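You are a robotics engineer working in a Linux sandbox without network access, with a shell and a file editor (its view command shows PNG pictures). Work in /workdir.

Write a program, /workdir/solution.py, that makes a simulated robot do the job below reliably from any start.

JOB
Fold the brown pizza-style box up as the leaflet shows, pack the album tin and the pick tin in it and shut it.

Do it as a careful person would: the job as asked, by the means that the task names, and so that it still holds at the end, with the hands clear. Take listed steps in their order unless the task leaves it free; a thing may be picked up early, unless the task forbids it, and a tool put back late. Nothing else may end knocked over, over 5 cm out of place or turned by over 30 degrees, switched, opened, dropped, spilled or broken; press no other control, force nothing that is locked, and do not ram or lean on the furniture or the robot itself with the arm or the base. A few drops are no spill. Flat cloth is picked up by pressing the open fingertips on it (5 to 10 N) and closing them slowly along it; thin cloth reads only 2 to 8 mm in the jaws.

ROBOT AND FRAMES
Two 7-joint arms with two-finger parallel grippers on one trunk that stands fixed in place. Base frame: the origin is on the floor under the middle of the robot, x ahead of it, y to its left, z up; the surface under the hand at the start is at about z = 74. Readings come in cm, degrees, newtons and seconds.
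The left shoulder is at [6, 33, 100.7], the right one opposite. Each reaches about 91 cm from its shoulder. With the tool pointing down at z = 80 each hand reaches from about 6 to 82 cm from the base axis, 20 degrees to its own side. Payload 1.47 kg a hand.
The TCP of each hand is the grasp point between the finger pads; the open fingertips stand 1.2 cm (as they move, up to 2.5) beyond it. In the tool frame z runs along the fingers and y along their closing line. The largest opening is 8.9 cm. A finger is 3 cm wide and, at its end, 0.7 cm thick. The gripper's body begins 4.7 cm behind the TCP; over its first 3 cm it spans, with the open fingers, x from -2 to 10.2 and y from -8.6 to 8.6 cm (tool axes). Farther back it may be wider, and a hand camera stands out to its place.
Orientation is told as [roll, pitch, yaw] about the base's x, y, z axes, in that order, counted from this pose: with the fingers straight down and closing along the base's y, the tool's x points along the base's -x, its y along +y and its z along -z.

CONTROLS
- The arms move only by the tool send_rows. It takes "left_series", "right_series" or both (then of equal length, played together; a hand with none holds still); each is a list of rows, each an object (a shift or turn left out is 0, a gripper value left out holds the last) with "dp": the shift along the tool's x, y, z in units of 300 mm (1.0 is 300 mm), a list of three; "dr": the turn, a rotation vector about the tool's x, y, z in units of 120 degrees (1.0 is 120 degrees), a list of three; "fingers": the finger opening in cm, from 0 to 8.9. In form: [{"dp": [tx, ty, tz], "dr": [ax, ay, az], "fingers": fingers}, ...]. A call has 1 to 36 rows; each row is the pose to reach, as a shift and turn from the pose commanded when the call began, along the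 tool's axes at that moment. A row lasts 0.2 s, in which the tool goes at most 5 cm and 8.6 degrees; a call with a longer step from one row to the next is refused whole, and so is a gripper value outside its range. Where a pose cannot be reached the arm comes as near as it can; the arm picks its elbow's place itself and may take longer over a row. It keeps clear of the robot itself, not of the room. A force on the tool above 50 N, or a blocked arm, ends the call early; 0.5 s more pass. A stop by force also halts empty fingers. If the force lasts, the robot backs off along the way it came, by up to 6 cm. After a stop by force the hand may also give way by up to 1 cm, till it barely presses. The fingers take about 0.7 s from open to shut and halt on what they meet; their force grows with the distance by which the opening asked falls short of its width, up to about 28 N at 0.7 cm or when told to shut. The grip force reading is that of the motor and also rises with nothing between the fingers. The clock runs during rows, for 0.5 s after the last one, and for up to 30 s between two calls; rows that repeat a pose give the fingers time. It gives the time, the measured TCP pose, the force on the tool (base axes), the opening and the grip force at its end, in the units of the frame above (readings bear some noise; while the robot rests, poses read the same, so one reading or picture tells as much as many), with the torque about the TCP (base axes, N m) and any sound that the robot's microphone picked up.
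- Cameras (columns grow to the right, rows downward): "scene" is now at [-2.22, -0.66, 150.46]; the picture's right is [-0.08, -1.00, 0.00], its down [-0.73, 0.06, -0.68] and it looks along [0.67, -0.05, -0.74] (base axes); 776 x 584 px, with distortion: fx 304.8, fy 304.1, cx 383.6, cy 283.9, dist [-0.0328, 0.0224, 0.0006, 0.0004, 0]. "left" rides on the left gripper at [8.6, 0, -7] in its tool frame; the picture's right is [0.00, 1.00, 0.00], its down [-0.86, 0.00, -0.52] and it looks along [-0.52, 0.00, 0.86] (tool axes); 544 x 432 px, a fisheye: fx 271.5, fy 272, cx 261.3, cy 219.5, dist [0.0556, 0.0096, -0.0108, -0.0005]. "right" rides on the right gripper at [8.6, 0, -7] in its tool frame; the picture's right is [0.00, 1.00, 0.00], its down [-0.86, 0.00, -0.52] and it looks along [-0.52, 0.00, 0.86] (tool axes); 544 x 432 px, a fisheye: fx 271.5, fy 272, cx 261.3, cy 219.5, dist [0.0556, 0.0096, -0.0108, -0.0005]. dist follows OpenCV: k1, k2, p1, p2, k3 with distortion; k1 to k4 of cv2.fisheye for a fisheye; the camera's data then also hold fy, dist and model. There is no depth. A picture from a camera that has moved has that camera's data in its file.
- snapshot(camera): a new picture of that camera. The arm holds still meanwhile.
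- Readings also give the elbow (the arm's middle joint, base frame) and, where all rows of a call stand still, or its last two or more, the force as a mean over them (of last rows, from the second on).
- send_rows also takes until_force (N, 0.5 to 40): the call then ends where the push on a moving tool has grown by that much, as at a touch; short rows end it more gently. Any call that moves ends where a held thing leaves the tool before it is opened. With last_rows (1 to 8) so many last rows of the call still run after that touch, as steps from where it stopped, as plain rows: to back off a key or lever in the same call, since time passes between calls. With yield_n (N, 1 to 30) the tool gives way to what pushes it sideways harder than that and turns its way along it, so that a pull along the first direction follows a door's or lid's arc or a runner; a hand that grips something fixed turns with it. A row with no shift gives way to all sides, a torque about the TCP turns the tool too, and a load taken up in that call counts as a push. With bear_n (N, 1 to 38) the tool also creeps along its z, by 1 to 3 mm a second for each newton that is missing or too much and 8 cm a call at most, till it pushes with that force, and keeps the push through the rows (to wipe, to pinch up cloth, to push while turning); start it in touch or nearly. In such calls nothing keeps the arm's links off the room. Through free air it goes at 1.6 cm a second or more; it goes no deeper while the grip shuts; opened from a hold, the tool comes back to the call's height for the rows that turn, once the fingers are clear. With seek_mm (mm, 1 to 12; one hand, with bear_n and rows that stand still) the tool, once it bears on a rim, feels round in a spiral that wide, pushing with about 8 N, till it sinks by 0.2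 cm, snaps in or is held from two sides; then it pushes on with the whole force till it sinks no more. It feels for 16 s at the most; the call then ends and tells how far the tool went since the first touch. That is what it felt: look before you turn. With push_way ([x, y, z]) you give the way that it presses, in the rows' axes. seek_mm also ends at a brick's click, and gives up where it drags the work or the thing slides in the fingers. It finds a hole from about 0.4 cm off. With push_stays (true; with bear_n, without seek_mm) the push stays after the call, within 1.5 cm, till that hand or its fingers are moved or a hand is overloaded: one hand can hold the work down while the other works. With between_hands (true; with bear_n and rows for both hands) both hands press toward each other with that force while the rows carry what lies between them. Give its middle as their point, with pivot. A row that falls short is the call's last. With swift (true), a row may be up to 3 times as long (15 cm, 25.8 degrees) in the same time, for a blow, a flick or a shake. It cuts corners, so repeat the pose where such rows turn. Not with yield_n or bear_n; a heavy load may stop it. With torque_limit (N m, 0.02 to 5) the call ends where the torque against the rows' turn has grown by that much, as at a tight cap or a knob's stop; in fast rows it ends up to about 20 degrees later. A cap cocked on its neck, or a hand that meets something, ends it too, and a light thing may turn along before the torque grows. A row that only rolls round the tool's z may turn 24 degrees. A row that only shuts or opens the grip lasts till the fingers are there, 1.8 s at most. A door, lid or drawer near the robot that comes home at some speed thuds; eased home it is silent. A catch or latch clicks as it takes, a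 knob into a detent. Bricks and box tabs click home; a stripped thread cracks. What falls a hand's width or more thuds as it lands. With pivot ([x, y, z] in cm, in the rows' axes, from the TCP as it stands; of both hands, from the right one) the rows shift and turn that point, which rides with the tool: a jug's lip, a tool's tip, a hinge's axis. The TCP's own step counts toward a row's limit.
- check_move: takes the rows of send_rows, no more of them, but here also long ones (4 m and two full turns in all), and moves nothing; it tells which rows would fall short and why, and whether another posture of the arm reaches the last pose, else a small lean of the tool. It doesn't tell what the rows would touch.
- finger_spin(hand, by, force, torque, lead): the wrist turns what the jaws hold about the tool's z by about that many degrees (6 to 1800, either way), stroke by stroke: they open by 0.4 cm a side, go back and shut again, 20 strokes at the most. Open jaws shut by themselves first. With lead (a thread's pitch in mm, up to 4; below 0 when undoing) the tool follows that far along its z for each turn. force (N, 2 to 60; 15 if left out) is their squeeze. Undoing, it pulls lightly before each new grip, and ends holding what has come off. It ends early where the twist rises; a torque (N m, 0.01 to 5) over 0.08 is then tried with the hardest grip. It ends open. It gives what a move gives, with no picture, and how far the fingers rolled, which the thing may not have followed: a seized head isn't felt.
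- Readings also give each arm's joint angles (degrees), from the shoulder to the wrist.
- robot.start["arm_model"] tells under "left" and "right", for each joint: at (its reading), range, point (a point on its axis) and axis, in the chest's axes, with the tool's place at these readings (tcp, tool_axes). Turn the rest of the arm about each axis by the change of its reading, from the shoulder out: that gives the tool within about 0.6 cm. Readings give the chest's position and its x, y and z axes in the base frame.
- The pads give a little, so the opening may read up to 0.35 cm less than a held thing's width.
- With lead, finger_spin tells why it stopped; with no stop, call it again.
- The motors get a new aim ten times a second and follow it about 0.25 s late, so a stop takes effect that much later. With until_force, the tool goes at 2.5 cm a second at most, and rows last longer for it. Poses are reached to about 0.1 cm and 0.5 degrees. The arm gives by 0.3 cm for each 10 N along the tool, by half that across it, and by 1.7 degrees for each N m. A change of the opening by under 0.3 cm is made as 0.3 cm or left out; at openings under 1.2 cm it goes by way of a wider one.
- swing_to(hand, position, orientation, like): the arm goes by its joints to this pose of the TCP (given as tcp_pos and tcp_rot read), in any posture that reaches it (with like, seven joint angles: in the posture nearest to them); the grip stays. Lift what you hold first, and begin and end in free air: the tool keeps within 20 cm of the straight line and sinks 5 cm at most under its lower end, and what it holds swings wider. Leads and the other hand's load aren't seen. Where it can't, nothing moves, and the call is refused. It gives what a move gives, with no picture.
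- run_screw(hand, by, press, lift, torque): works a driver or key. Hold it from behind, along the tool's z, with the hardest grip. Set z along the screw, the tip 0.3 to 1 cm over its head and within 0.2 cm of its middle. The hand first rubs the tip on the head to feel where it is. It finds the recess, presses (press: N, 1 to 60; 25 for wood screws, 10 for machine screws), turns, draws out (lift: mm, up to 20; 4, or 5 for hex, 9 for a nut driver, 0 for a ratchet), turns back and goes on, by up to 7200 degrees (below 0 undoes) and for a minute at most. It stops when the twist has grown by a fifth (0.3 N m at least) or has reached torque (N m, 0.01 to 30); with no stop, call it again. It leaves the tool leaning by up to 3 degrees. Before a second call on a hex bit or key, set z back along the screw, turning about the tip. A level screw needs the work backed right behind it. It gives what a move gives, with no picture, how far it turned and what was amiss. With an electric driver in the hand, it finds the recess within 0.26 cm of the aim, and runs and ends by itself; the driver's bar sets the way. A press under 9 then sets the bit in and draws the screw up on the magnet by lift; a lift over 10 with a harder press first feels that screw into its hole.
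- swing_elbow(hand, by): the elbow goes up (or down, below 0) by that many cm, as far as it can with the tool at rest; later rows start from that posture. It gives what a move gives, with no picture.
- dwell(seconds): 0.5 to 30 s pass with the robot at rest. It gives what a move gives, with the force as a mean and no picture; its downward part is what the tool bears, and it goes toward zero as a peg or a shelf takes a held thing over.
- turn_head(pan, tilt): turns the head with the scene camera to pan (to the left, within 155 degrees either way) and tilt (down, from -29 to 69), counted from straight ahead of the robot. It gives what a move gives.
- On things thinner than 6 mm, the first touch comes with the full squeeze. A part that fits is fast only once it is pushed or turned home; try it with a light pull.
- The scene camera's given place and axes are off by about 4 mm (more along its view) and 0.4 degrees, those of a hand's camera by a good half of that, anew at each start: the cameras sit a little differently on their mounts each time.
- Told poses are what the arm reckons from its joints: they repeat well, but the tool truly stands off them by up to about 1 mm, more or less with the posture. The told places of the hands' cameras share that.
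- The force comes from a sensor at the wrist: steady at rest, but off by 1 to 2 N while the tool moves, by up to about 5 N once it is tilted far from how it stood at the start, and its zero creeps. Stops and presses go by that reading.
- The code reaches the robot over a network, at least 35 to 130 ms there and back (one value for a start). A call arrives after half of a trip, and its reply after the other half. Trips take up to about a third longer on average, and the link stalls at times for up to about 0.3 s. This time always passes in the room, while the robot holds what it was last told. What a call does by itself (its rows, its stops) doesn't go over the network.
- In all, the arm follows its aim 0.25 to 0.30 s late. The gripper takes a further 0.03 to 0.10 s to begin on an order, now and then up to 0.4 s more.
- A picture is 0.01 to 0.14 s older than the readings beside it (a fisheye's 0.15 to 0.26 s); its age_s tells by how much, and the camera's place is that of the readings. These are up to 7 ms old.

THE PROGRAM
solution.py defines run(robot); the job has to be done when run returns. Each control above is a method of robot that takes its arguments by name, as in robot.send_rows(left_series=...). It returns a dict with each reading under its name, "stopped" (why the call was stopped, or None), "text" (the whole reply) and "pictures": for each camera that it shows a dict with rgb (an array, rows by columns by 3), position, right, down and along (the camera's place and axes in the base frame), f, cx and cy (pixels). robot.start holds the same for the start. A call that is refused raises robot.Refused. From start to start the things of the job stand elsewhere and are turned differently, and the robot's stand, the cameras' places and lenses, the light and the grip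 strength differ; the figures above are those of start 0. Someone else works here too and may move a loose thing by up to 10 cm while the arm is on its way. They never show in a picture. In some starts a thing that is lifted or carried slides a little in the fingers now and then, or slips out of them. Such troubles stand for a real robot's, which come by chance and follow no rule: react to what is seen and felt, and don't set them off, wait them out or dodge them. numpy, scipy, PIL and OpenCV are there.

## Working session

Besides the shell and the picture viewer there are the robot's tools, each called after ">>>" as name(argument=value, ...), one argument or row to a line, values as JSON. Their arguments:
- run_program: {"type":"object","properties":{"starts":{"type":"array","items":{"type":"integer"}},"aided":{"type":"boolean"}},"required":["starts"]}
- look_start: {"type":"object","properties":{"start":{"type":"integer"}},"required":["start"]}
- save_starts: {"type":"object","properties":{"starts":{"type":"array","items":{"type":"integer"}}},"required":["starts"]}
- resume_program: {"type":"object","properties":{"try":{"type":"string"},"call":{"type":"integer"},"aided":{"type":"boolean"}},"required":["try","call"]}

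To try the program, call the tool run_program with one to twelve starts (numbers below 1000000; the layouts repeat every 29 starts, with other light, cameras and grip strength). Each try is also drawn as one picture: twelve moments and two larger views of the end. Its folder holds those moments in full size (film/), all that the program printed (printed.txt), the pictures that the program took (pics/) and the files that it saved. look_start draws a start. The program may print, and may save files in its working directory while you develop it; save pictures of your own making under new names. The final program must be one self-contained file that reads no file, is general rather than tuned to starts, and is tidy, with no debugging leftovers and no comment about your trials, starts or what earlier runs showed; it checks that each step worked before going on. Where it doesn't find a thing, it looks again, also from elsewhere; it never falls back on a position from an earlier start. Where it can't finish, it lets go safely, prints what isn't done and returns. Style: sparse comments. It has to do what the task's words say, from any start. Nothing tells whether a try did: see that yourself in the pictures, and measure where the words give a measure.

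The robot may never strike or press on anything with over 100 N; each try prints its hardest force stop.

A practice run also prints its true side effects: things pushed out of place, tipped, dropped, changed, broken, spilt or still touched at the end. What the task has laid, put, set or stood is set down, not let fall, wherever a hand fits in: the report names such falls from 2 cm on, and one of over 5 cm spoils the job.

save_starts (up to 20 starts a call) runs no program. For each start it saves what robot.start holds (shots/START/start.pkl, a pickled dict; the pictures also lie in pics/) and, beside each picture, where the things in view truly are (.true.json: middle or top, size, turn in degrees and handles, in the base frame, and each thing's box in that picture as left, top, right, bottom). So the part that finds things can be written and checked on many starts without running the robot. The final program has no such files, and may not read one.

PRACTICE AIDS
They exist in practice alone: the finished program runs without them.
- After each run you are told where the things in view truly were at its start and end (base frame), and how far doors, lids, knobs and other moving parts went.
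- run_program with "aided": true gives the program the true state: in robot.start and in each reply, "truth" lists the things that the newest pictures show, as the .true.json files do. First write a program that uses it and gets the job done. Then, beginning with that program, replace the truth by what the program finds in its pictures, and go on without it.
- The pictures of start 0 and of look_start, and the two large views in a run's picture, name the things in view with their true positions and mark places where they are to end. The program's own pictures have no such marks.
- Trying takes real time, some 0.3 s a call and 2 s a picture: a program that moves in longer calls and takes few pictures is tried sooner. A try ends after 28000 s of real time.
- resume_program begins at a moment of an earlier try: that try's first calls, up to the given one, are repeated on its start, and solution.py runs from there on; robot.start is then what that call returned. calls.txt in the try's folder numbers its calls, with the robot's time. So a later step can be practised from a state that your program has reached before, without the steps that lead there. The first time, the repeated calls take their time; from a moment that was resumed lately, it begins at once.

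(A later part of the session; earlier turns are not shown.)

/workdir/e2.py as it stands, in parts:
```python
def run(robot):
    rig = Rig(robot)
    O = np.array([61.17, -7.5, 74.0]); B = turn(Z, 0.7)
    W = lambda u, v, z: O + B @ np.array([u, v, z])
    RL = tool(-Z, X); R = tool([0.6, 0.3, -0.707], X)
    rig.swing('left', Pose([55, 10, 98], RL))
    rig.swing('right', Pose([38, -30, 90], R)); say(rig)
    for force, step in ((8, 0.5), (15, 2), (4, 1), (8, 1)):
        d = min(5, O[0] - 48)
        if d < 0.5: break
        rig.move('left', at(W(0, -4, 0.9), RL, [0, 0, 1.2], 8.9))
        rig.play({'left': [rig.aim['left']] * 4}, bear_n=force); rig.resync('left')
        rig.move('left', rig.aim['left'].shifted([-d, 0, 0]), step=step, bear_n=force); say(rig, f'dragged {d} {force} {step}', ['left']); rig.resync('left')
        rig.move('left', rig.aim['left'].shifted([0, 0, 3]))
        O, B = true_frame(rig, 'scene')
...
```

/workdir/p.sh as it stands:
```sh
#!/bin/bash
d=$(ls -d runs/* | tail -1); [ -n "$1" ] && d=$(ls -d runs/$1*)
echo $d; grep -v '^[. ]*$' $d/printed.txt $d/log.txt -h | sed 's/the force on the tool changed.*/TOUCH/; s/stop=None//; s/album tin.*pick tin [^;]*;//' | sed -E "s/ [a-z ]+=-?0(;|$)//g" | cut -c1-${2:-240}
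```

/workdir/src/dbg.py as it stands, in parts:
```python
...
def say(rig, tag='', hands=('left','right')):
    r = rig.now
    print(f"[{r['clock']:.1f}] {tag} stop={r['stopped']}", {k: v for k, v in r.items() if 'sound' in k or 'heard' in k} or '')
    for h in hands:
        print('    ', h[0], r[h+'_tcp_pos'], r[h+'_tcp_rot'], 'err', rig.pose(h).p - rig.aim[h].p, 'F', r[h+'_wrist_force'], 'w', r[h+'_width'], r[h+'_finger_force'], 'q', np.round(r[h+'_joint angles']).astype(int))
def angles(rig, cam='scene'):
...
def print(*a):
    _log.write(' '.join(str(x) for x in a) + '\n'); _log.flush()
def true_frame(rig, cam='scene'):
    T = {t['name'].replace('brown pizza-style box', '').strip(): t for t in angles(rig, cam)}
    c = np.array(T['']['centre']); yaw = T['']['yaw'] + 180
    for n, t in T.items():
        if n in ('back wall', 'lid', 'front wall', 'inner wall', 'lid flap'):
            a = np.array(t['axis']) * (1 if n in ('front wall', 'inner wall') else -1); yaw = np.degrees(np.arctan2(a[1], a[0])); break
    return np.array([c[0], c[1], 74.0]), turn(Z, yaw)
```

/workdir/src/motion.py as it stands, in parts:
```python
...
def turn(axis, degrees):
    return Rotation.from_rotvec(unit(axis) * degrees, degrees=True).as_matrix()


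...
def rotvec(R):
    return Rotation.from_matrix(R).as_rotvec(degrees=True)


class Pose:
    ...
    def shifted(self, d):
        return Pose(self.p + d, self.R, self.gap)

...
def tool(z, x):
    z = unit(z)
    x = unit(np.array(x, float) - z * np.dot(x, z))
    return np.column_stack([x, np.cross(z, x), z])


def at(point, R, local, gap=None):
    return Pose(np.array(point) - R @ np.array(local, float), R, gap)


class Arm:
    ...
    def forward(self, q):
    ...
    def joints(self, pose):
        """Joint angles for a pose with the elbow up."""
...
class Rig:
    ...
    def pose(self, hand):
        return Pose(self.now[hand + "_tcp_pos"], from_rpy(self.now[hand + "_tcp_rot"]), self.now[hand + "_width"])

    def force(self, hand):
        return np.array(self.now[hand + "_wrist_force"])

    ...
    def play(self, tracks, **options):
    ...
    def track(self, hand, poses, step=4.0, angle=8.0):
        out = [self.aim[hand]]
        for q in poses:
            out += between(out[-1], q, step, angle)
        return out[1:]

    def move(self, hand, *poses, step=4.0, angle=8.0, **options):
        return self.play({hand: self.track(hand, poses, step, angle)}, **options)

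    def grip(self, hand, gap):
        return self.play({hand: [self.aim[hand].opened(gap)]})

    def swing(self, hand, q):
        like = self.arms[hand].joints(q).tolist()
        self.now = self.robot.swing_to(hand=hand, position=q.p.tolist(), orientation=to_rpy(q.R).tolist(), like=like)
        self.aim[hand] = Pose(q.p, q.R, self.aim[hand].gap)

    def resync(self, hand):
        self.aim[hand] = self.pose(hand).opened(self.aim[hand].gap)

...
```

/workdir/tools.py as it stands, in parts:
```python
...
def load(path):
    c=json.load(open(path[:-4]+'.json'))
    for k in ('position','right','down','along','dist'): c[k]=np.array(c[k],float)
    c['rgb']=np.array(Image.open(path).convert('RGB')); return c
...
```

View /workdir/v.png

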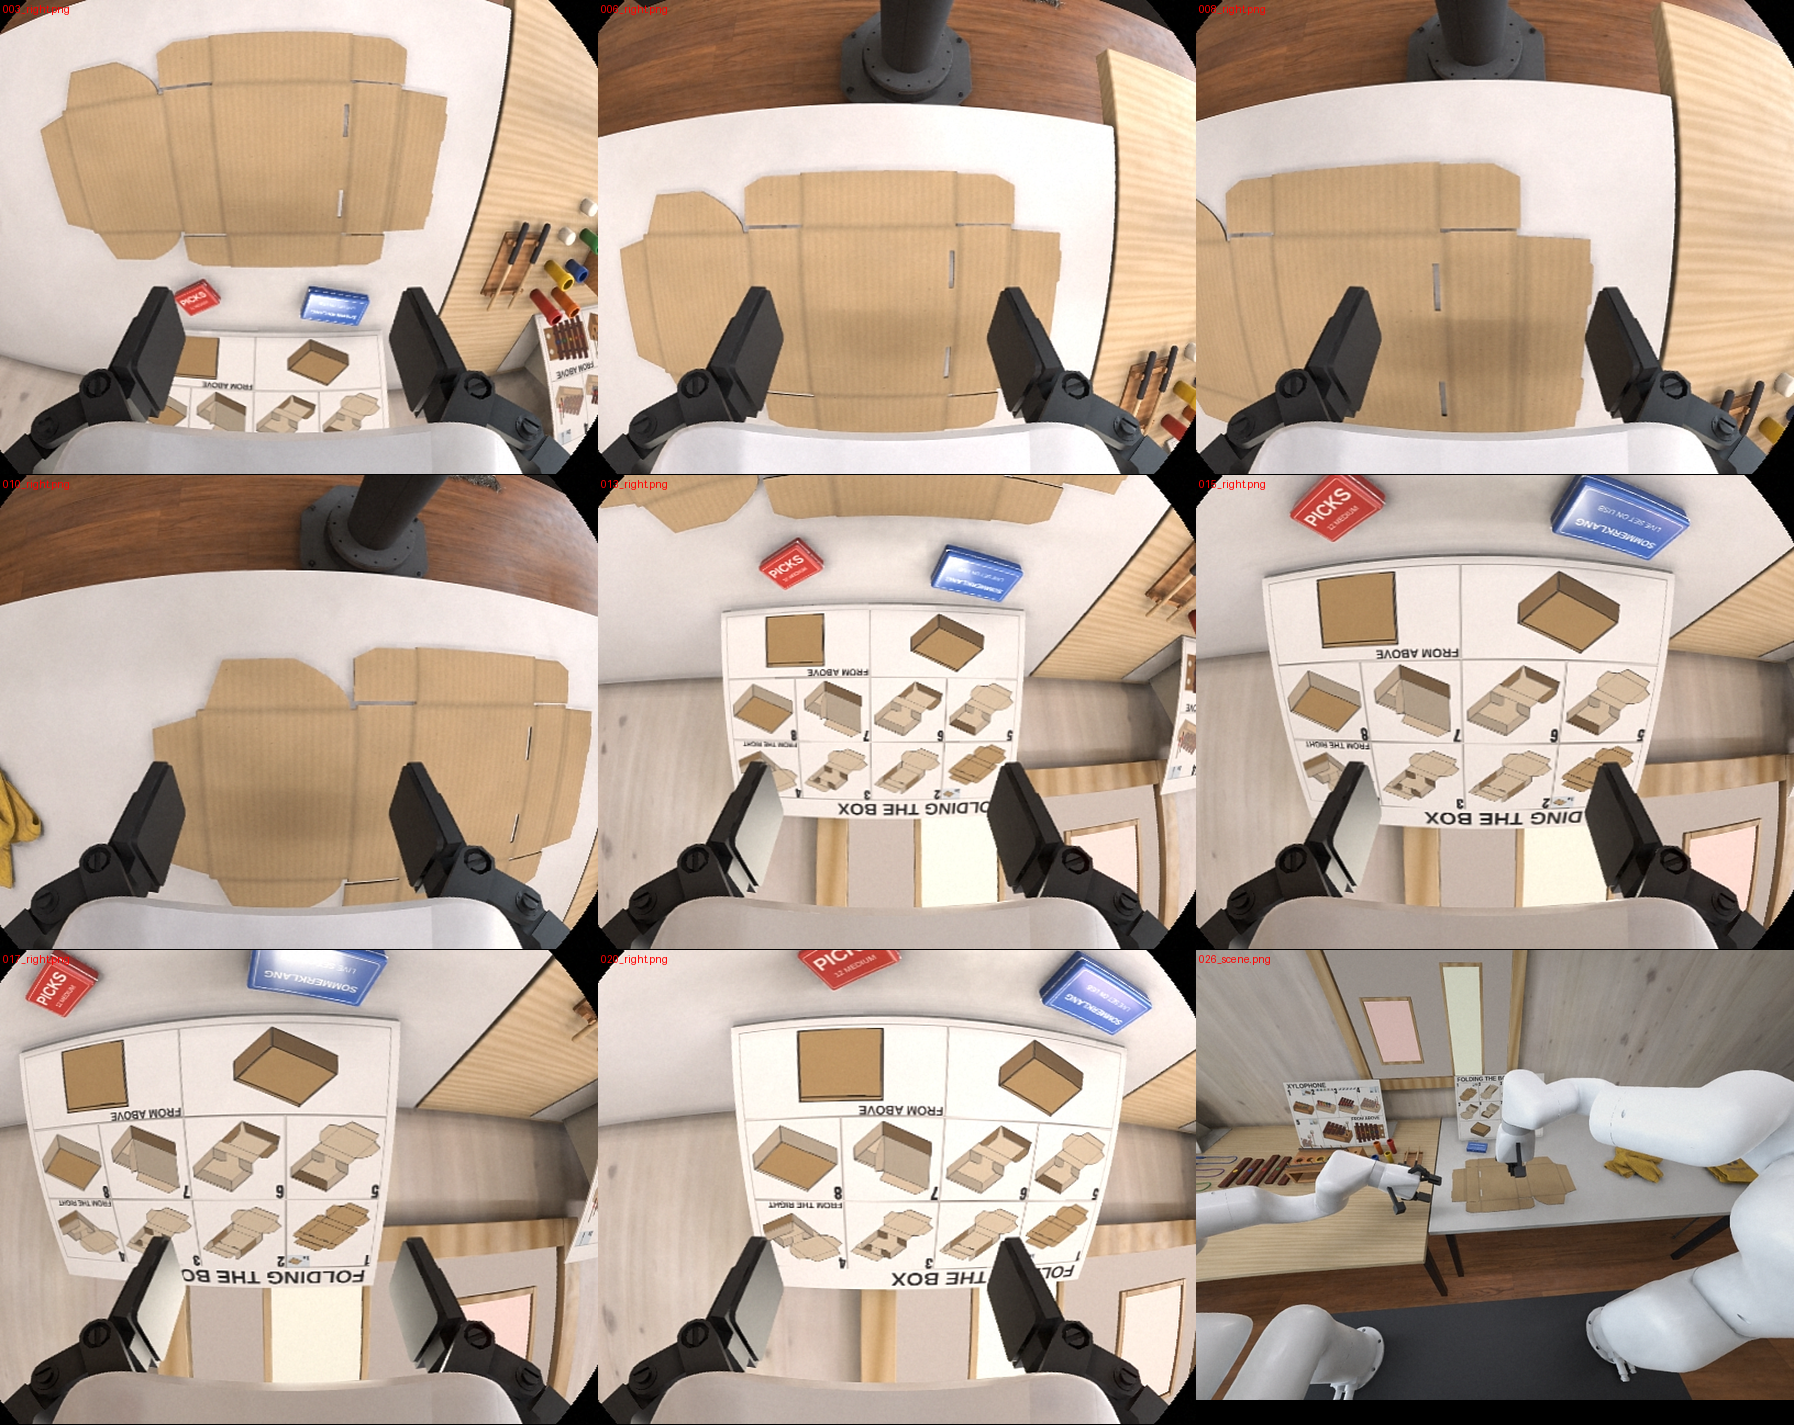

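```bash
cd /workdir; sed -i 's/R = tool(\[0.6, 0.3, -0.707\], X)/R = tool([0.707, 0, -0.707], X)/; s/Pose(\[38, -30, 90\], R)/Pose([35, -30, 92], R)/' e2.py; cat src/motion.py src/dbg.py e2.py > solution.py
python3 - <<'E'
import json,glob,numpy as np
for s in range(29):
    T={}
    for f in glob.glob(f'shots/{s}/pics/*.true.json'):
        for t in json.load(open(f))['things']: T[t['name']]=t
    b=T.get('brown pizza-style box',{}); a=T.get('album tin',{}); p=T.get('pick tin',{})
    print(s,b.get('centre'),b.get('yaw'),a.get('centre'),a.get('yaw'),p.get('centre'),p.get('yaw'))
E
```

```text
0 [61.2, -7.5, 74.1] -179.0 [82.6, 0.3, 74.9] -102.0 [81.2, -20.4, 74.8] 120.0
1 [64.0, -14.0, 74.1] 10.0 [81.9, -5.7, 74.9] -106.0 [81.4, -29.2, 74.8] 108.0
2 [60.5, -24.9, 74.1] -180.0 [81.2, -17.8, 74.9] 1.0 [82.3, -29.4, 74.8] -151.0
3 [61.3, 4.5, 74.1] 175.0 [81.9, 6.1, 74.9] 75.0 [81.7, -4.9, 74.8] 71.0
4 [59.3, -16.6, 74.1] 170.0 [79.6, 2.9, 74.9] 77.0 [82.7, -14.6, 74.8] 39.0
5 [59.0, 8.6, 74.1] 162.0 [83.8, 16.9, 74.9] 34.0 [72.0, -16.8, 74.8] -112.0
6 [58.1, -1.9, 74.1] -163.0 [76.3, 19.7, 74.9] 56.0 [78.2, 7.2, 74.8] -119.0
7 [62.6, -21.5, 74.1] 176.0 [76.5, 1.9, 74.9] -112.0 [82.4, -25.9, 74.8] -25.0
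8 [54.1, -2.6, 74.1] -15.0 [81.5, 11.6, 74.9] -82.0 [80.9, -15.5, 74.8] 15.0
9 [61.8, -2.5, 74.1] -179.0 [82.2, 7.0, 74.9] -105.0 [81.8, -6.2, 74.8] -146.0
10 [61.1, 16.5, 74.1] -168.0 [82.0, 14.4, 74.9] -86.0 [84.4, 2.9, 74.8] -90.0
11 [56.8, -1.6, 74.1] -175.0 [81.5, 1.3, 74.9] -128.0 [80.3, -9.5, 74.8] -124.0
12 [61.2, 1.5, 74.1] -178.0 [82.2, 2.8, 74.9] 105.0 [82.9, -19.0, 74.8] 115.0
13 [61.5, -9.6, 74.1] -166.0 [82.9, -2.2, 74.9] -90.0 [82.2, -11.9, 74.8] 87.0
14 [60.4, -6.2, 74.1] 10.0 [80.7, 13.2, 74.9] 0.0 [82.7, -7.7, 74.8] -82.0
15 [56.5, 2.1, 74.1] 164.0 [79.7, -16.8, 74.9] 64.0 [81.9, 11.0, 74.8] -177.0
16 [58.1, -3.7, 74.1] 167.0 [79.2, 18.1, 74.9] -78.0 [80.6, -4.5, 74.8] -99.0
17 [59.5, 15.8, 74.1] -164.0 [82.0, 7.6, 74.9] 11.0 [82.6, -14.2, 74.8] -50.0
18 [63.4, -25.7, 74.1] 149.0 [71.5, -0.9, 74.9] -56.0 [82.9, -18.5, 74.8] -120.0
19 [59.2, -11.5, 74.1] -164.0 [79.4, 3.6, 74.9] -4.0 [81.7, -10.4, 74.8] -26.0
20 [56.7, -8.1, 74.1] -2.0 [81.5, -3.0, 74.9] -3.0 [81.7, 5.6, 74.8] 101.0
21 [59.9, -16.5, 74.1] 175.0 [73.2, 8.1, 74.9] -120.0 [80.8, -24.2, 74.8] 57.0
22 [60.7, -24.2, 74.1] -147.0 [77.1, -5.2, 74.9] -69.0 [81.9, -16.9, 74.8] 131.0
23 [62.7, -7.5, 74.1] -173.0 [79.8, 15.7, 74.9] -86.0 [82.7, -6.5, 74.8] 27.0
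24 [58.9, -10.8, 74.1] 165.0 [80.0, 10.9, 74.9] -82.0 [82.7, -20.5, 74.8] 133.0
25 [49.3, 13.9, 74.1] 162.0 [74.3, 33.5, 74.9] -129.0 [75.8, 10.1, 74.8] -137.0
26 [58.1, -16.4, 74.1] -143.0 [74.2, 6.0, 74.9] 22.0 [76.6, -5.3, 74.8] 107.0
27 [57.1, -9.1, 74.1] -12.0 [79.3, -11.1, 74.9] -37.0 [77.8, -31.6, 74.8] -29.0
28 [60.8, -21.7, 74.1] -1.0 [81.5, -2.5, 74.9] 30.0 [83.1, -25.4, 74.8] 45.0
```

>>> run_program(
  starts=[0],
  aided=true,
)

```text
start 0: the program ran to its end; ended at 107 s after 89 calls; force stops 0; side effects: mailer is still touched; picture: runs/016_start0/film.png
truly, at the start (base frame, cm): brown pizza-style box middle [61.2, -7.5, 74.1], turned -179.0 degrees; album tin middle [82.6, 0.3, 74.9], turned -102.0 degrees; brown pizza-style box inside top [61.2, -7.6, 74.3], turned -179.0 degrees; pick tin middle [81.2, -20.4, 74.8], turned 120.0 degrees; brown pizza-style box right lid wing middle [50.7, -28.1, 74.1], turned to 0.0 degrees (shut 90.0, open 0.0); brown pizza-style box right back ear middle [49.5, -17.9, 74.1], turned to 0.0 degrees (shut 90.0, open 0.0); brown pizza-style box right front ear middle [49.2, 2.6, 74.1], turned to -0.0 degrees (shut 90.0, open 0.0); brown pizza-style box lid middle [61.4, -27.6, 74.1], turned to 0.0 degrees (shut 90.0, open 0.0); brown pizza-style box inner wall middle [61.0, 8.8, 74.1], turned to -0.0 degrees (shut 90.0, open 0.0); brown pizza-style box wall top middle [61.0, 5.8, 74.1], turned to -0.0 degrees (shut 90.0, open 0.0); brown pizza-style box lid flap middle [61.5, -36.9, 74.1], turned to 0.0 degrees (shut 90.0, open 0.0); brown pizza-style box front wall middle [61.0, 2.9, 74.1], turned to -0.0 degrees (shut 90.0, open 0.0); brown pizza-style box back wall middle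 [61.3, -17.8, 74.1], turned to -0.0 degrees (shut 90.0, open 0.0); brown pizza-style box right side middle [49.3, -7.6, 74.1], turned to -0.0 degrees (shut 90.0, open 0.0); brown pizza-style box left lid wing middle [72.1, -27.8, 74.1], turned to 0.0 degrees (shut 90.0, open 0.0); brown pizza-style box left front ear middle [72.8, 2.9, 74.1], turned to -0.0 degrees (shut 90.0, open 0.0)
truly, at the end (base frame, cm): brown pizza-style box middle [49.1, -8.0, 74.1], turned -178.0 degrees; album tin middle [82.6, 0.3, 74.9], turned -102.0 degrees; brown pizza-style box inside top [49.1, -8.2, 74.3], turned -178.0 degrees; pick tin middle [81.2, -20.4, 74.8], turned 120.0 degrees; brown pizza-style box front wall middle [48.7, 2.3, 74.2], turned to 0.0 degrees (shut 90.0, open 0.0); brown pizza-style box wall top middle [48.6, 5.3, 74.2], turned to 0.0 degrees (shut 90.0, open 0.0); brown pizza-style box left side middle [60.9, -7.6, 74.2], turned to 0.4 degrees (shut 90.0, open 0.0); brown pizza-style box left front ear middle [60.5, 2.7, 74.2], turned to 0.0 degrees (shut 90.0, open 0.0); brown pizza-style box inner wall middle [48.5, 8.2, 74.2], turned to 0.0 degrees (shut 90.0, open 0.0); brown pizza-style box back wall middle [49.5, -18.4, 74.1], turned to 0.0 degrees (shut 90.0, open 0.0); brown pizza-style box right side middle [37.3, -8.5, 74.2], turned to 0.3 degrees (shut 90.0, open 0.0); brown pizza-style box right front ear middle [36.9, 1.8, 74.2], turned to 0.1 degrees (shut 90.0, open 0.0); brown pizza-style box left back ear middle [61.3, -17.8, 74.2], turned to 0.2 degrees (shut 90.0, open 0.0); brown pizza-style box right back ear middle [37.7, -18.7, 74.2], turned to 0.1 degrees (shut 90.0, open 0.0); brown pizza-style box lid middle [49.9, -28.2, 74.2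], turned to -0.0 degrees (shut 90.0, open 0.0); brown pizza-style box left lid wing middle [60.6, -28.1, 74.2], turned to 0.2 degrees (shut 90.0, open 0.0)
truly, parts that move: brown pizza-style box right lid wing turns from 90 (shut) to 0 (open) degrees: 0 at the start, 0 to 0.2 on the way, 0.2 at the end; brown pizza-style box right back ear turns from 90 (shut) to 0 (open) degrees: 0 at the start, 0 to 0.1 on the way, 0.1 at the end; brown pizza-style box right front ear turns from 90 (shut) to 0 (open) degrees: -0 at the start, -0 to 0.1 on the way, 0.1 at the end; brown pizza-style box lid turns from 90 (shut) to 0 (open) degrees: 0 at the start, -0.1 to 0.1 on the way, -0 at the end; brown pizza-style box inner wall turns from 90 (shut) to 0 (open) degrees: -0 at the start, -0 to -0 on the way, 0 at the end; brown pizza-style box wall top turns from 90 (shut) to 0 (open) degrees: -0 at the start, -0 to -0 on the way, 0 at the end; brown pizza-style box lid flap turns from 90 (shut) to 0 (open) degrees: 0 at the start, 0 to 0 on the way, 0 at the end; brown pizza-style box front wall turns from 90 (shut) to 0 (open) degrees: -0 at the start, -0 to -0 on the way, 0 at the end
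```

```bash
cd /workdir; ./p.sh | head -70
```

```text
runs/016_start0
[9.9]   
     l [54.98, 10.03, 97.97] [-0.2, 0.1, 179.9] err [-0.02  0.03 -0.03] F [0.1, 0.0, -0.1] w 8.87 0.0 q [26 13  0 98  0 68 25]
     r [34.98, -29.98, 91.96] [0.0, 45.0, 179.9] err [-0.02  0.02 -0.04] F [-0.3, 0.1, 0.5] w 8.87 0.1 q [ -39  -53   16  175 -110  -31  101]
[16.9] dragged 5 8 0.5  
     l [56.72, -11.57, 75.5] [0.3, 0.6, -180.0] err [ 0.34  0.01 -0.08] F [3.3, 0.4, 7.2] w 9.01 1.7 q [40 55  2 69 -2 55 43]
   TRUTH BOX [57.2, -7.6, 74.1] -179.0 t0;
[21.0] dragged 5 15 2  
     l [52.43, -11.62, 75.25] [0.2, 0.2, -179.9] err [ 0.44  0.1  -0.27] F [4.6, -0.4, 10.5] w 9.11 5.0 q [42 49  3 81 -3 50 45]
   TRUTH BOX [53.4, -7.7, 74.1] -178.0 t0;
[26.6] dragged 5 4 1  
     l [48.57, -11.76, 75.57] [0.0, 0.2, -180.0] err [ 0.07  0.06 -0.01] F [2.3, 0.0, 4.4] w 8.87 0.2 q [44 44  3 90 -3 46 48]
   TRUTH BOX [50.7, -7.7, 74.2] -178.0 t0;
[31.0] dragged 2.700000000000003 8 1  
     l [48.43, -11.77, 75.54] [0.2, 0.2, -179.8] err [ 0.36  0.   -0.02] F [3.0, 0.3, 6.7] w 8.91 0.8 q [44 43  3 91 -3 46 48]
   TRUTH BOX [48.8, -7.8, 74.1] -178.0 t0;
[36.6] hold  
     l [52.61, -21.62, 76.58] [29.3, 0.5, 179.7] err [ 0.21 -0.16 -0.51] F [-4.1, 4.0, 14.3] w 0.0 23.2 q [32 53 19 83 16 26 28]
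[37.8] under  
     r [33.35, -30.08, 88.41] [0.0, 44.9, 179.8] err [-1.47  0.19 15.22] F [0.3, -0.1, 0.3] w 0.0 22.3 q [ -18  -50   -4  181 -118  -14  102]
120 [ 0.  -0.5  0.6]
   TRUTH BOX [49.0, -8.0, 74.2] -178.0 t0;
135 [ 0.1 -0.5  0.7]
   TRUTH BOX [49.0, -8.0, 74.2] -178.0 t0;
145 [-0.1 -0.2  0.6]
   TRUTH BOX [49.0, -8.0, 74.2] -178.0 t0;
155 [ 0.4 -0.2  0.6]
   TRUTH BOX [49.0, -8.0, 74.2] -178.0 t0;
165 [ 0.  -0.5  0.4]
   TRUTH BOX [49.0, -8.0, 74.2] -178.0 t0;
175 [ 0.1 -0.3  0.8]
   TRUTH BOX [49.0, -8.0, 74.2] -178.0 t0;
185 [ 0.1 -0.5  0.8]
   TRUTH BOX [49.0, -8.0, 74.2] -178.0 t0;
   TRUTH BOX [49.1, -8.0, 74.2] -178.0 t0;
[64.4] hold  
     l [51.77, -3.6, 76.55] [29.4, 0.1, -180.0] err [ 0.09 -0.12 -0.54] F [-4.8, 3.6, 15.2] w 0.0 22.2 q [  8  36  28 115  28  20   4]
[66.6] under  
     r [27.49, -10.93, 97.84] [0.1, 45.1, 179.8] err [-5.23 -0.6  24.65] F [0.1, -0.4, 0.6] w 0.0 22.7 q [ -32  -86   50  147 -123  -62  174]
130 [ 0.1 -0.4  0.6]
   TRUTH BOX [49.1, -8.0, 74.1] -178.0 t0;
140 [ 0.1 -0.5  0.6]
   TRUTH BOX [49.1, -8.0, 74.1] -178.0 t0;
145 [ 0.  -0.6  0.4]
   TRUTH BOX [49.1, -8.0, 74.1] -178.0 t0;
150 [ 0.2 -0.5  0.2]
   TRUTH BOX [49.1, -8.0, 74.1] -178.0 t0;
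155 [ 0.4 -0.4  0.5]
   TRUTH BOX [49.1, -8.0, 74.1] -178.0 t0;
160 [ 0.3 -0.5  0.4]
   TRUTH BOX [49.1, -8.0, 74.1] -178.0 t0;
165 [ 0.3 -0.6  0.5]
   TRUTH BOX [49.1, -8.0, 74.1] -178.0 t0;
   TRUTH BOX [49.1, -8.0, 74.1] -178.0 t0;
   TRUTH BOX [49.1, -8.0, 74.1] -178.0 t0;
ear 45 [ 0.3 -0.2  0.2]
   TRUTH BOX [49.1, -8.0, 74.1] -178.0 t0;
ear 90 [ 0.3 -0.3  0.2]
   TRUTH BOX [49.1, -8.0, 74.1] -178.0 t0;
ear 120 [ 0.3 -0.2  0.3]
   TRUTH BOX [49.1, -8.0, 74.1] -178.0 t0;
ear 135 [ 0.3 -0.3  0.2]
   TRUTH BOX [49.1, -8.0, 74.1] -178.0 t0;
ear 150 [ 0.2 -0.3  0.2]
   TRUTH BOX [49.1, -8.0, 74.1] -178.0 t0;
ear 165 [ 0.2 -0.4  0.2]
   TRUTH BOX [49.1, -8.0, 74.1] -178.0 t0;
ear 180 [ 0.2 -0.4  0.5]
   TRUTH BOX [49.1, -8.0, 74.1] -178.0 t0;
   TRUTH BOX [49.1, -8.0, 74.1] -178.0 t0;
```

View /workdir/runs/016_start0/film.png

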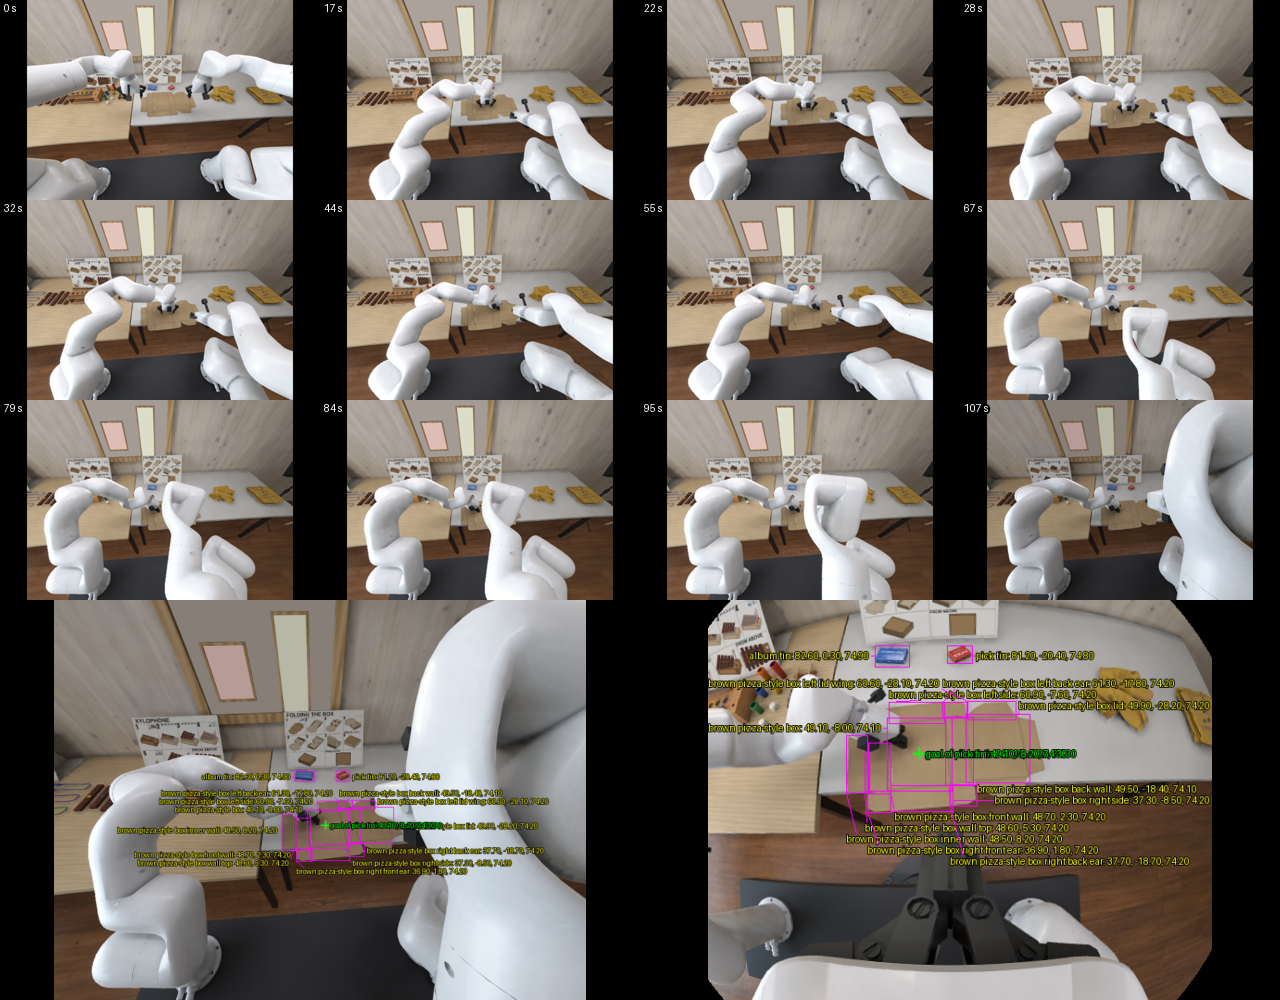

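```bash
cd /workdir; cat > k1.py <<'E'
exec(open('src/motion.py').read())
import pickle
st=pickle.load(open('shots/0/start.pkl','rb'))
A={h:Arm(st['arm_model'][h],np.array([0,0,100.7])) for h in ('left','right')}
np.set_printoptions(precision=1,suppress=True,linewidth=200)
def chk(h,P):
    q=A[h].joints(P); p,R,pts,ax=A[h].forward(q)
    e=np.linalg.norm(p-P.p)+np.linalg.norm(rotvec(R.T@P.R))/5
    return q.round().astype(int),e,pts
def lean(tilt,head,cam=1):
    d=turn(Z,head)@X; t=np.radians(tilt)
    return tool(d*np.sin(t)-Z*np.cos(t),d*cam)
if __name__=='__main__':
  print(A['right'].points, A['right'].tcp)
  for h in ('left','right'):
    for x in (25,31):
      for y in (-35,-22,-10):
        for head in ((-60,-30,0) if h=='left' else (0,45,70,90)):
            q,e,pts=chk(h,Pose([x,y,74],lean(40,head)))
            print(h,x,y,head,q,'%.1f'%e,pts[5])
E
python3 k1.py
```

```text
[[  6.  -33.  100.7]
 [  6.  -33.  100.7]
 [ -0.1 -47.6 125.3]
 [  4.7 -46.5 127.2]
 [ 36.8 -32.3 126.2]
 [ 36.8 -32.3 126.2]
 [ 43.4 -28.6 116.5]] [ 43.4 -28.6 101.5]
left 25 -35 -60 [  84   62    0   65  135  -21 -118] 0.0 [ 12.6 -27.   95.2]
left 25 -35 -30 [ 79  53   0  85 -67  32 105] 0.0 [ 16.2 -21.5  94.2]
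left 25 -35 0 [ 85  65   0  60 -47  61 112] 0.0 [ 11.3 -27.9  94.7]
left 25 -22 -60 [ 79  40   0 128  26 -29  -8] 0.0 [13.2 -3.8 88.1]
left 25 -22 -30 [ 75  35   0 114 -90  27 128] 0.0 [ 17.4 -10.7  95.9]
left 25 -22 0 [ 82  41   0 103 -59  48 129] 0.0 [ 12.8 -16.1  95.9]
left 25 -10 -60 [ 71  32   0 152  10 -44   1] 0.0 [14.3  8.8 88. ]
left 25 -10 -30 [ 91  36   0 137  68 -37 -10] 0.0 [ 5.6 -0.3 88.1]
left 25 -10 0 [ 79  26   0 129 -72  42 142] 0.0 [13.7 -5.3 96.7]
left 31 -35 -60 [ 80  57  -2  88  60 -11 -44] 0.8 [ 16.7 -19.2  88.8]
left 31 -35 -30 [ 74  55   0  81 -66  29 100] 0.0 [ 21.8 -21.1  93.7]
left 31 -35 0 [ 80  67   0  57 -48  58 107] 0.0 [ 16.8 -27.7  94.3]
left 31 -22 -60 [ 70  41   0 125  14 -26  -5] 0.0 [19.5 -3.6 88. ]
left 31 -22 -30 [ 68  38   0 111 -94  24 125] 0.0 [ 23.3 -10.4  95.7]
left 31 -22 0 [ 76  43   0 101 -62  45 125] 0.0 [ 18.5 -15.8  95.7]
left 31 -10 -60 [ 60  33   0 147   0 -40   0] 0.0 [20.1  8.8 88. ]
left 31 -10 -30 [ 80  37   0 136  58 -36 -10] 0.0 [11.6 -0.3 88.1]
left 31 -10 0 [ 70  28   0 126 -77  38 139] 0.0 [19.5 -5.  96.6]
right 25 -35 0 [-20  76   0 181 -14 -95 -22] 13.4 [  4.1 -32.3  87.4]
right 25 -35 45 [ -37   -9    0  181   88   40 -167] 0.0 [ 16.6 -41.   97.7]
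right 25 -35 70 [ -38   -2    0  172   62   44 -167] 0.0 [ 19.9 -44.   97.7]
right 25 -35 90 [ -35    3    0  166   46   47 -167] 0.0 [ 23.3 -45.2  97.7]
right 25 -22 0 [ 92  38   0 181  52 -55  56] 3.8 [  5.8 -26.3  89.1]
right 25 -22 45 [  22  -11    0  181  151   32 -174] 2.3 [ 18.2 -28.1  98.2]
right 25 -22 70 [   8   -7    0  179  108   37 -168] 0.0 [ 20.  -31.   97.7]
right 25 -22 90 [   3   -2    0  173   82   40 -166] 0.0 [ 23.1 -32.2  97.6]
right 25 -10 0 [ 67   5   0 163 -98  37 162] 0.0 [ 14.7 -12.4  97.5]
right 25 -10 45 [ 58  39   0 178   8 -76   8] 0.0 [ 10.4 -26.   88.1]
right 25 -10 70 [  44    1    0  168  146   30 -171] 0.0 [ 20.4 -19.1  97.7]
right 25 -10 90 [  37    3    0  166  114   34 -164] 0.0 [ 22.9 -20.3  97.6]
right 31 -35 0 [-12  51   0 181  -8 -92 -10] 0.6 [  9.7 -33.8  87.8]
right 31 -35 45 [ -26   -1    0  171   98   38 -165] 0.0 [ 22.4 -40.9  97.6]
right 31 -35 70 [ -29    5    0  164   68   43 -163] 0.0 [ 25.4 -43.9  97.6]
right 31 -35 90 [ -28    9    0  156   49   48 -163] 0.0 [ 28.8 -45.3  97.6]
right 31 -22 0 [ 58  36   0 179  37 -65  33] 0.0 [ 10.2 -26.1  88.8]
right 31 -22 45 [  15   -2    0  172  143   32 -171] 0.0 [ 23.  -28.3  97.7]
right 31 -22 70 [   6    1    0  168  104   36 -164] 0.0 [ 25.5 -30.9  97.6]
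right 31 -22 90 [   2    5    0  163   78   41 -162] 0.0 [ 28.6 -32.3  97.5]
right 31 -10 0 [  54    8    0  158 -109   34  160] 0.0 [ 20.6 -12.6  97.5]
right 31 -10 45 [ 40  34   0 173  -4 -66  -2] 0.0 [ 15.4 -25.1  88. ]
right 31 -10 70 [  36    7    0  160  133   30 -165] 0.0 [ 25.6 -18.9  97.6]
right 31 -10 90 [  29    9    0  157  102   35 -159] 0.0 [ 28.2 -20.4  97.4]
```

```bash
cd /workdir; cat > src/common.py <<'E'

TABLE = 74.0
TIP = np.array([0, 0, 2.45])
CORNER = np.array([1.47, 0, 2.45])


def flat(heading):
    return turn(Z, heading) @ X


def upright(heading, lean=0.0, towards=0.0):
    """Fingers down, camera towards heading; then the fingers are swung by lean to point along towards."""
    return turn(flat(towards - 90), lean) @ tool(-Z, flat(heading))


class Frame:
    def __init__(self, x, y, yaw):
        self.o, self.yaw, self.R = np.array([x, y, TABLE]), yaw, turn(Z, yaw)
        self.u, self.v = self.R[:, 0], self.R[:, 1]

    def __call__(self, u, v, z=0.0):
        return self.o + self.R @ [u, v, z]

    def towards(self, other, k, spin):
        return Frame(*(self.o + (other.o - self.o) * k)[:2], self.yaw + spin * k)

    def carried(self, pose, other):
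        Q = other.R @ self.R.T
        return Pose(other.o + Q @ (pose.p - self.o), Q @ pose.R, pose.gap)


def wrap(a):
    return (a + 180) % 360 - 180


def locate(rig, cam='scene'):
    o, R = true_frame(rig, cam)
    return Frame(o[0], o[1], np.degrees(np.arctan2(R[1, 0], R[0, 0])))


def travel(rig, goals, height=TABLE + 13):
    tracks = {}
    for h, q in goals.items():
        a = rig.aim[h]
        tracks[h] = rig.track(h, [a.shifted(Z * max(0, height - a.p[2])), q.shifted(Z * max(0, height - q.p[2])), q], step=4.8, angle=8.4)
    rig.play(tracks)
    for h in goals:
        if np.linalg.norm(rig.pose(h).p - rig.aim[h].p) > 0.4: say(rig, 'SHORT', [h])


def hold(rig, hand, point, R, force=15):
    travel(rig, {hand: at(point + Z * 0.6, R, TIP, 0.0).shifted(Z * 1.47 * abs(R[2, 0]))})
    rig.play({hand: [rig.aim[hand]] * 5}, bear_n=force, push_stays=True, push_way=(R.T @ -Z).tolist()); say(rig, 'hold', [hand]); rig.resync(hand)


def rise(rig, *hands, height=TABLE + 13):
    for h in hands: rig.resync(h)
    rig.play({h: rig.track(h, [rig.aim[h].shifted(Z * max(0.1, height - rig.aim[h].p[2]))]) for h in hands})


def drag(rig, box, goal):
    spin = wrap(goal.yaw - box.yaw)
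    spots = sorted([box(0, 3, 0.6), box(0, -21, 0.6)], key=lambda p: -p[1])
    tilt = wrap(2 * box.yaw) / 2
    travel(rig, {h: at(p, upright(tilt), TIP, 0.0) for h, p in zip(('left', 'right'), spots)})
    rig.play({h: [rig.aim[h]] * 4 for h in rig.aim}, bear_n=10); say(rig, 'down')
    for h in rig.aim: rig.resync(h)
    n = int(max(np.linalg.norm(goal(0, v) - box(0, v)) for v in (3, -21)) / 1.0) + 1
    rig.play({h: [box.carried(rig.aim[h], box.towards(goal, k / n, spin)) for k in range(1, n + 1)] for h in rig.aim}, bear_n=10); say(rig, 'dragged')
    rise(rig, 'left', 'right')


def arc(crease, out, R, r, t, off=0.15):
    t = np.radians(t)
    return at(crease + Z * 0.15 + out * (r * np.cos(t) + off * np.sin(t)) + Z * (r * np.sin(t) - off * np.cos(t)), R, CORNER, 0.0)


def fold_up(rig, hand, crease, out, R, r, tops, wait=4):
    a = arc(crease, out, R, r, 0)
    travel(rig, {hand: a.shifted(out * 4 + Z * 3)})
    rig.move(hand, a.shifted(out * 4 - Z * 1.8), a.shifted(-Z * 1.8)); say(rig, 'under', [hand])
    last = -20
    for t in tops:
        rig.play({hand: [arc(crease, out, R, r, x) for x in np.arange(last + 10, t, 10)] + [arc(crease, out, R, r, t)] * 2}); print(t, rig.force(hand), rig.now['stopped'] or ''); angles(rig, hand); last = t
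        if np.linalg.norm(rig.force(hand)) > 9: break
    rig.robot.dwell(seconds=wait); say(rig, 'top', [hand])
    rig.play({hand: [arc(crease, out, R, r, x) for x in np.arange(t, 45, -10)]})
    rig.move(hand, rig.aim[hand].shifted(out * 2 + Z * 6)); angles(rig, hand)


def carry(rig, hand, box, goal, side, spin, lift=0.5):
    heading = wrap(box.yaw + 90)
    if np.sign(heading) == np.sign(spin): heading = wrap(heading + 180)
    R = upright(heading)
    travel(rig, {hand: at(box(side * 9.5, -4, 2.2), R, TIP, 4.0)})
    rig.move(hand, at(box(side * 9.2, -4, 2.2), R, TIP, 4.0)); rig.grip(hand, 0); say(rig, 'pinched', [hand])
    start = rig.aim[hand].shifted(Z * lift)
    n = int(abs(spin) / 6) + 3
    path = []
    for k in range(n + 1):
        f = box.towards(goal, k / n, spin)
        path.append(box.carried(start, f).shifted(X * 2.5 * np.sin(np.pi * k / n)))
    rig.play({hand: path + [path[-1].shifted(-Z * lift)] * 2}); say(rig, 'carried', [hand])
    rig.grip(hand, 3.5)
    rise(rig, hand)
E
cat > e3.py <<'E'

def run(robot):
    rig = Rig(robot)
    edge = 39.5
    rig.swing('left', Pose([50, 20, 98], upright(0)))
    rig.swing('right', Pose([50, -35, 98], upright(0)))
    box = locate(rig)
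    drag(rig, box, Frame(edge + 9.5, -2, 0))
    box = locate(rig, 'right')
    travel(rig, {'left': Pose([36, 5, 88], upright(0, 40, 0))})
    hold(rig, 'right', box(2, -5.5, 0.3), upright(0, 25, 90))
    fold_up(rig, 'left', box(-9.2, -1), -box.u, upright(0, 40, 0), 4.2, (120, 130, 135, 140, 145, 150))
    rise(rig, 'right')
    box = locate(rig, 'left')
    travel(rig, {'right': Pose([50, -50, 95], upright(0))})
    carry(rig, 'left', box, Frame(edge + 9.5, -21, 180), -1, -180)
    box = locate(rig, 'left')
    travel(rig, {'left': Pose([36, -12, 88], upright(0, 40, 0))})
    hold(rig, 'right', box(-1, 4.5, 0.3), upright(0, 25, 90))
    fold_up(rig, 'left', box(9.2, -3), box.u, upright(0, 40, 0), 4.2, (120, 130, 135, 140, 145, 150))
    rise(rig, 'right')
    box = locate(rig, 'left')
E
cat src/motion.py src/dbg.py src/common.py e3.py > solution.py
```

```text
(no output)
```

>>> run_program(
  starts=[0],
  aided=true,
)

```text
start 0: the program ran to its end; ended at 93 s after 62 calls; force stops 0; side effects: none; picture: runs/017_start0/film.png
truly, at the start (base frame, cm): brown pizza-style box middle [61.2, -7.5, 74.1], turned -179.0 degrees; album tin middle [82.6, 0.3, 74.9], turned -102.0 degrees; brown pizza-style box inside top [61.2, -7.6, 74.3], turned -179.0 degrees; pick tin middle [81.2, -20.4, 74.8], turned 120.0 degrees; brown pizza-style box right lid wing middle [50.7, -28.1, 74.1], turned to 0.0 degrees (shut 90.0, open 0.0); brown pizza-style box right back ear middle [49.5, -17.9, 74.1], turned to 0.0 degrees (shut 90.0, open 0.0); brown pizza-style box right front ear middle [49.2, 2.6, 74.1], turned to -0.0 degrees (shut 90.0, open 0.0); brown pizza-style box lid middle [61.4, -27.6, 74.1], turned to 0.0 degrees (shut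 90.0, open 0.0); brown pizza-style box inner wall middle [61.0, 8.8, 74.1], turned to -0.0 degrees (shut 90.0, open 0.0); brown pizza-style box wall top middle [61.0, 5.8, 74.1], turned to -0.0 degrees (shut 90.0, open 0.0); brown pizza-style box lid flap middle [61.5, -36.9, 74.1], turned to 0.0 degrees (shut 90.0, open 0.0); brown pizza-style box front wall middle [61.0, 2.9, 74.1], turned to -0.0 degrees (shut 90.0, open 0.0); brown pizza-style box back wall middle [61.3, -17.8, 74.1], turned to -0.0 degrees (shut 90.0, open 0.0); brown pizza-style box right side middle [49.3, -7.6, 74.1], turned to -0.0 degrees (shut 90.0, open 0.0); brown pizza-style box left lid wing middle [72.1, -27.8, 74.1], turned to 0.0 degrees (shut 90.0, open 0.0); brown pizza-style box left front ear middle [72.8, 2.9, 74.1], turned to -0.0 degrees (shut 90.0, open 0.0)
truly, at the end (base frame, cm): brown pizza-style box middle [48.6, -20.6, 74.1], turned -1.0 degrees; album tin middle [82.6, 0.3, 74.9], turned -102.0 degrees; brown pizza-style box inside top [48.6, -20.4, 74.3], turned -1.0 degrees; pick tin middle [81.2, -20.4, 74.8], turned 120.0 degrees; brown pizza-style box front wall middle [48.4, -30.9, 74.2], turned to 0.8 degrees (shut 90.0, open 0.0); brown pizza-style box right front ear middle [58.0, -31.0, 76.8], turned to -0.5 degrees (shut 90.0, open 0.0); brown pizza-style box right side middle [58.1, -20.7, 76.8], turned to 81.4 degrees (shut 90.0, open 0.0); brown pizza-style box wall top middle [48.3, -33.9, 74.2], turned to 0.0 degrees (shut 90.0, open 0.0); brown pizza-style box inner wall middle [48.3, -36.8, 74.3], turned to 0.0 degrees (shut 90.0, open 0.0); brown pizza-style box left side middle [36.7, -20.4, 74.2], turned to 0.2 degrees (shut 90.0, open 0.0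); brown pizza-style box left back ear middle [36.9, -10.1, 74.2], turned to 0.2 degrees (shut 90.0, open 0.0); brown pizza-style box left front ear middle [36.6, -30.6, 74.2], turned to 1.1 degrees (shut 90.0, open 0.0); brown pizza-style box back wall middle [48.7, -10.3, 74.1], turned to -0.0 degrees (shut 90.0, open 0.0); brown pizza-style box right back ear middle [58.3, -10.5, 76.8], turned to -0.5 degrees (shut 90.0, open 0.0); brown pizza-style box left lid wing middle [38.2, 0.0, 74.2], turned to 0.3 degrees (shut 90.0, open 0.0); brown pizza-style box lid middle [48.9, -0.5, 74.1], turned to -0.0 degrees (shut 90.0, open 0.0)
truly, parts that move: brown pizza-style box right lid wing turns from 90 (shut) to 0 (open) degrees: 0 at the start, 0 to 0.5 on the way, 0.4 at the end; brown pizza-style box right back ear turns from 90 (shut) to 0 (open) degrees: 0 at the start, -10.2 to 0.1 on the way, -0.5 at the end; brown pizza-style box right front ear turns from 90 (shut) to 0 (open) degrees: -0 at the start, -10.2 to 0.2 on the way, -0.5 at the end; brown pizza-style box lid turns from 90 (shut) to 0 (open) degrees: 0 at the start, -0.1 to 0 on the way, -0 at the end; brown pizza-style box inner wall turns from 90 (shut) to 0 (open) degrees: -0 at the start, -0 to -0 on the way, 0 at the end; brown pizza-style box wall top turns from 90 (shut) to 0 (open) degrees: -0 at the start, -0 to -0 on the way, 0 at the end; brown pizza-style box lid flap turns from 90 (shut) to 0 (open) degrees: 0 at the start, 0 to 0.3 on the way, 0.3 at the end; brown pizza-style box front wall turns from 90 (shut) to 0 (open) degrees: -0 at the start, -0 to 0.9 on the way, 0.8 at the end
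```

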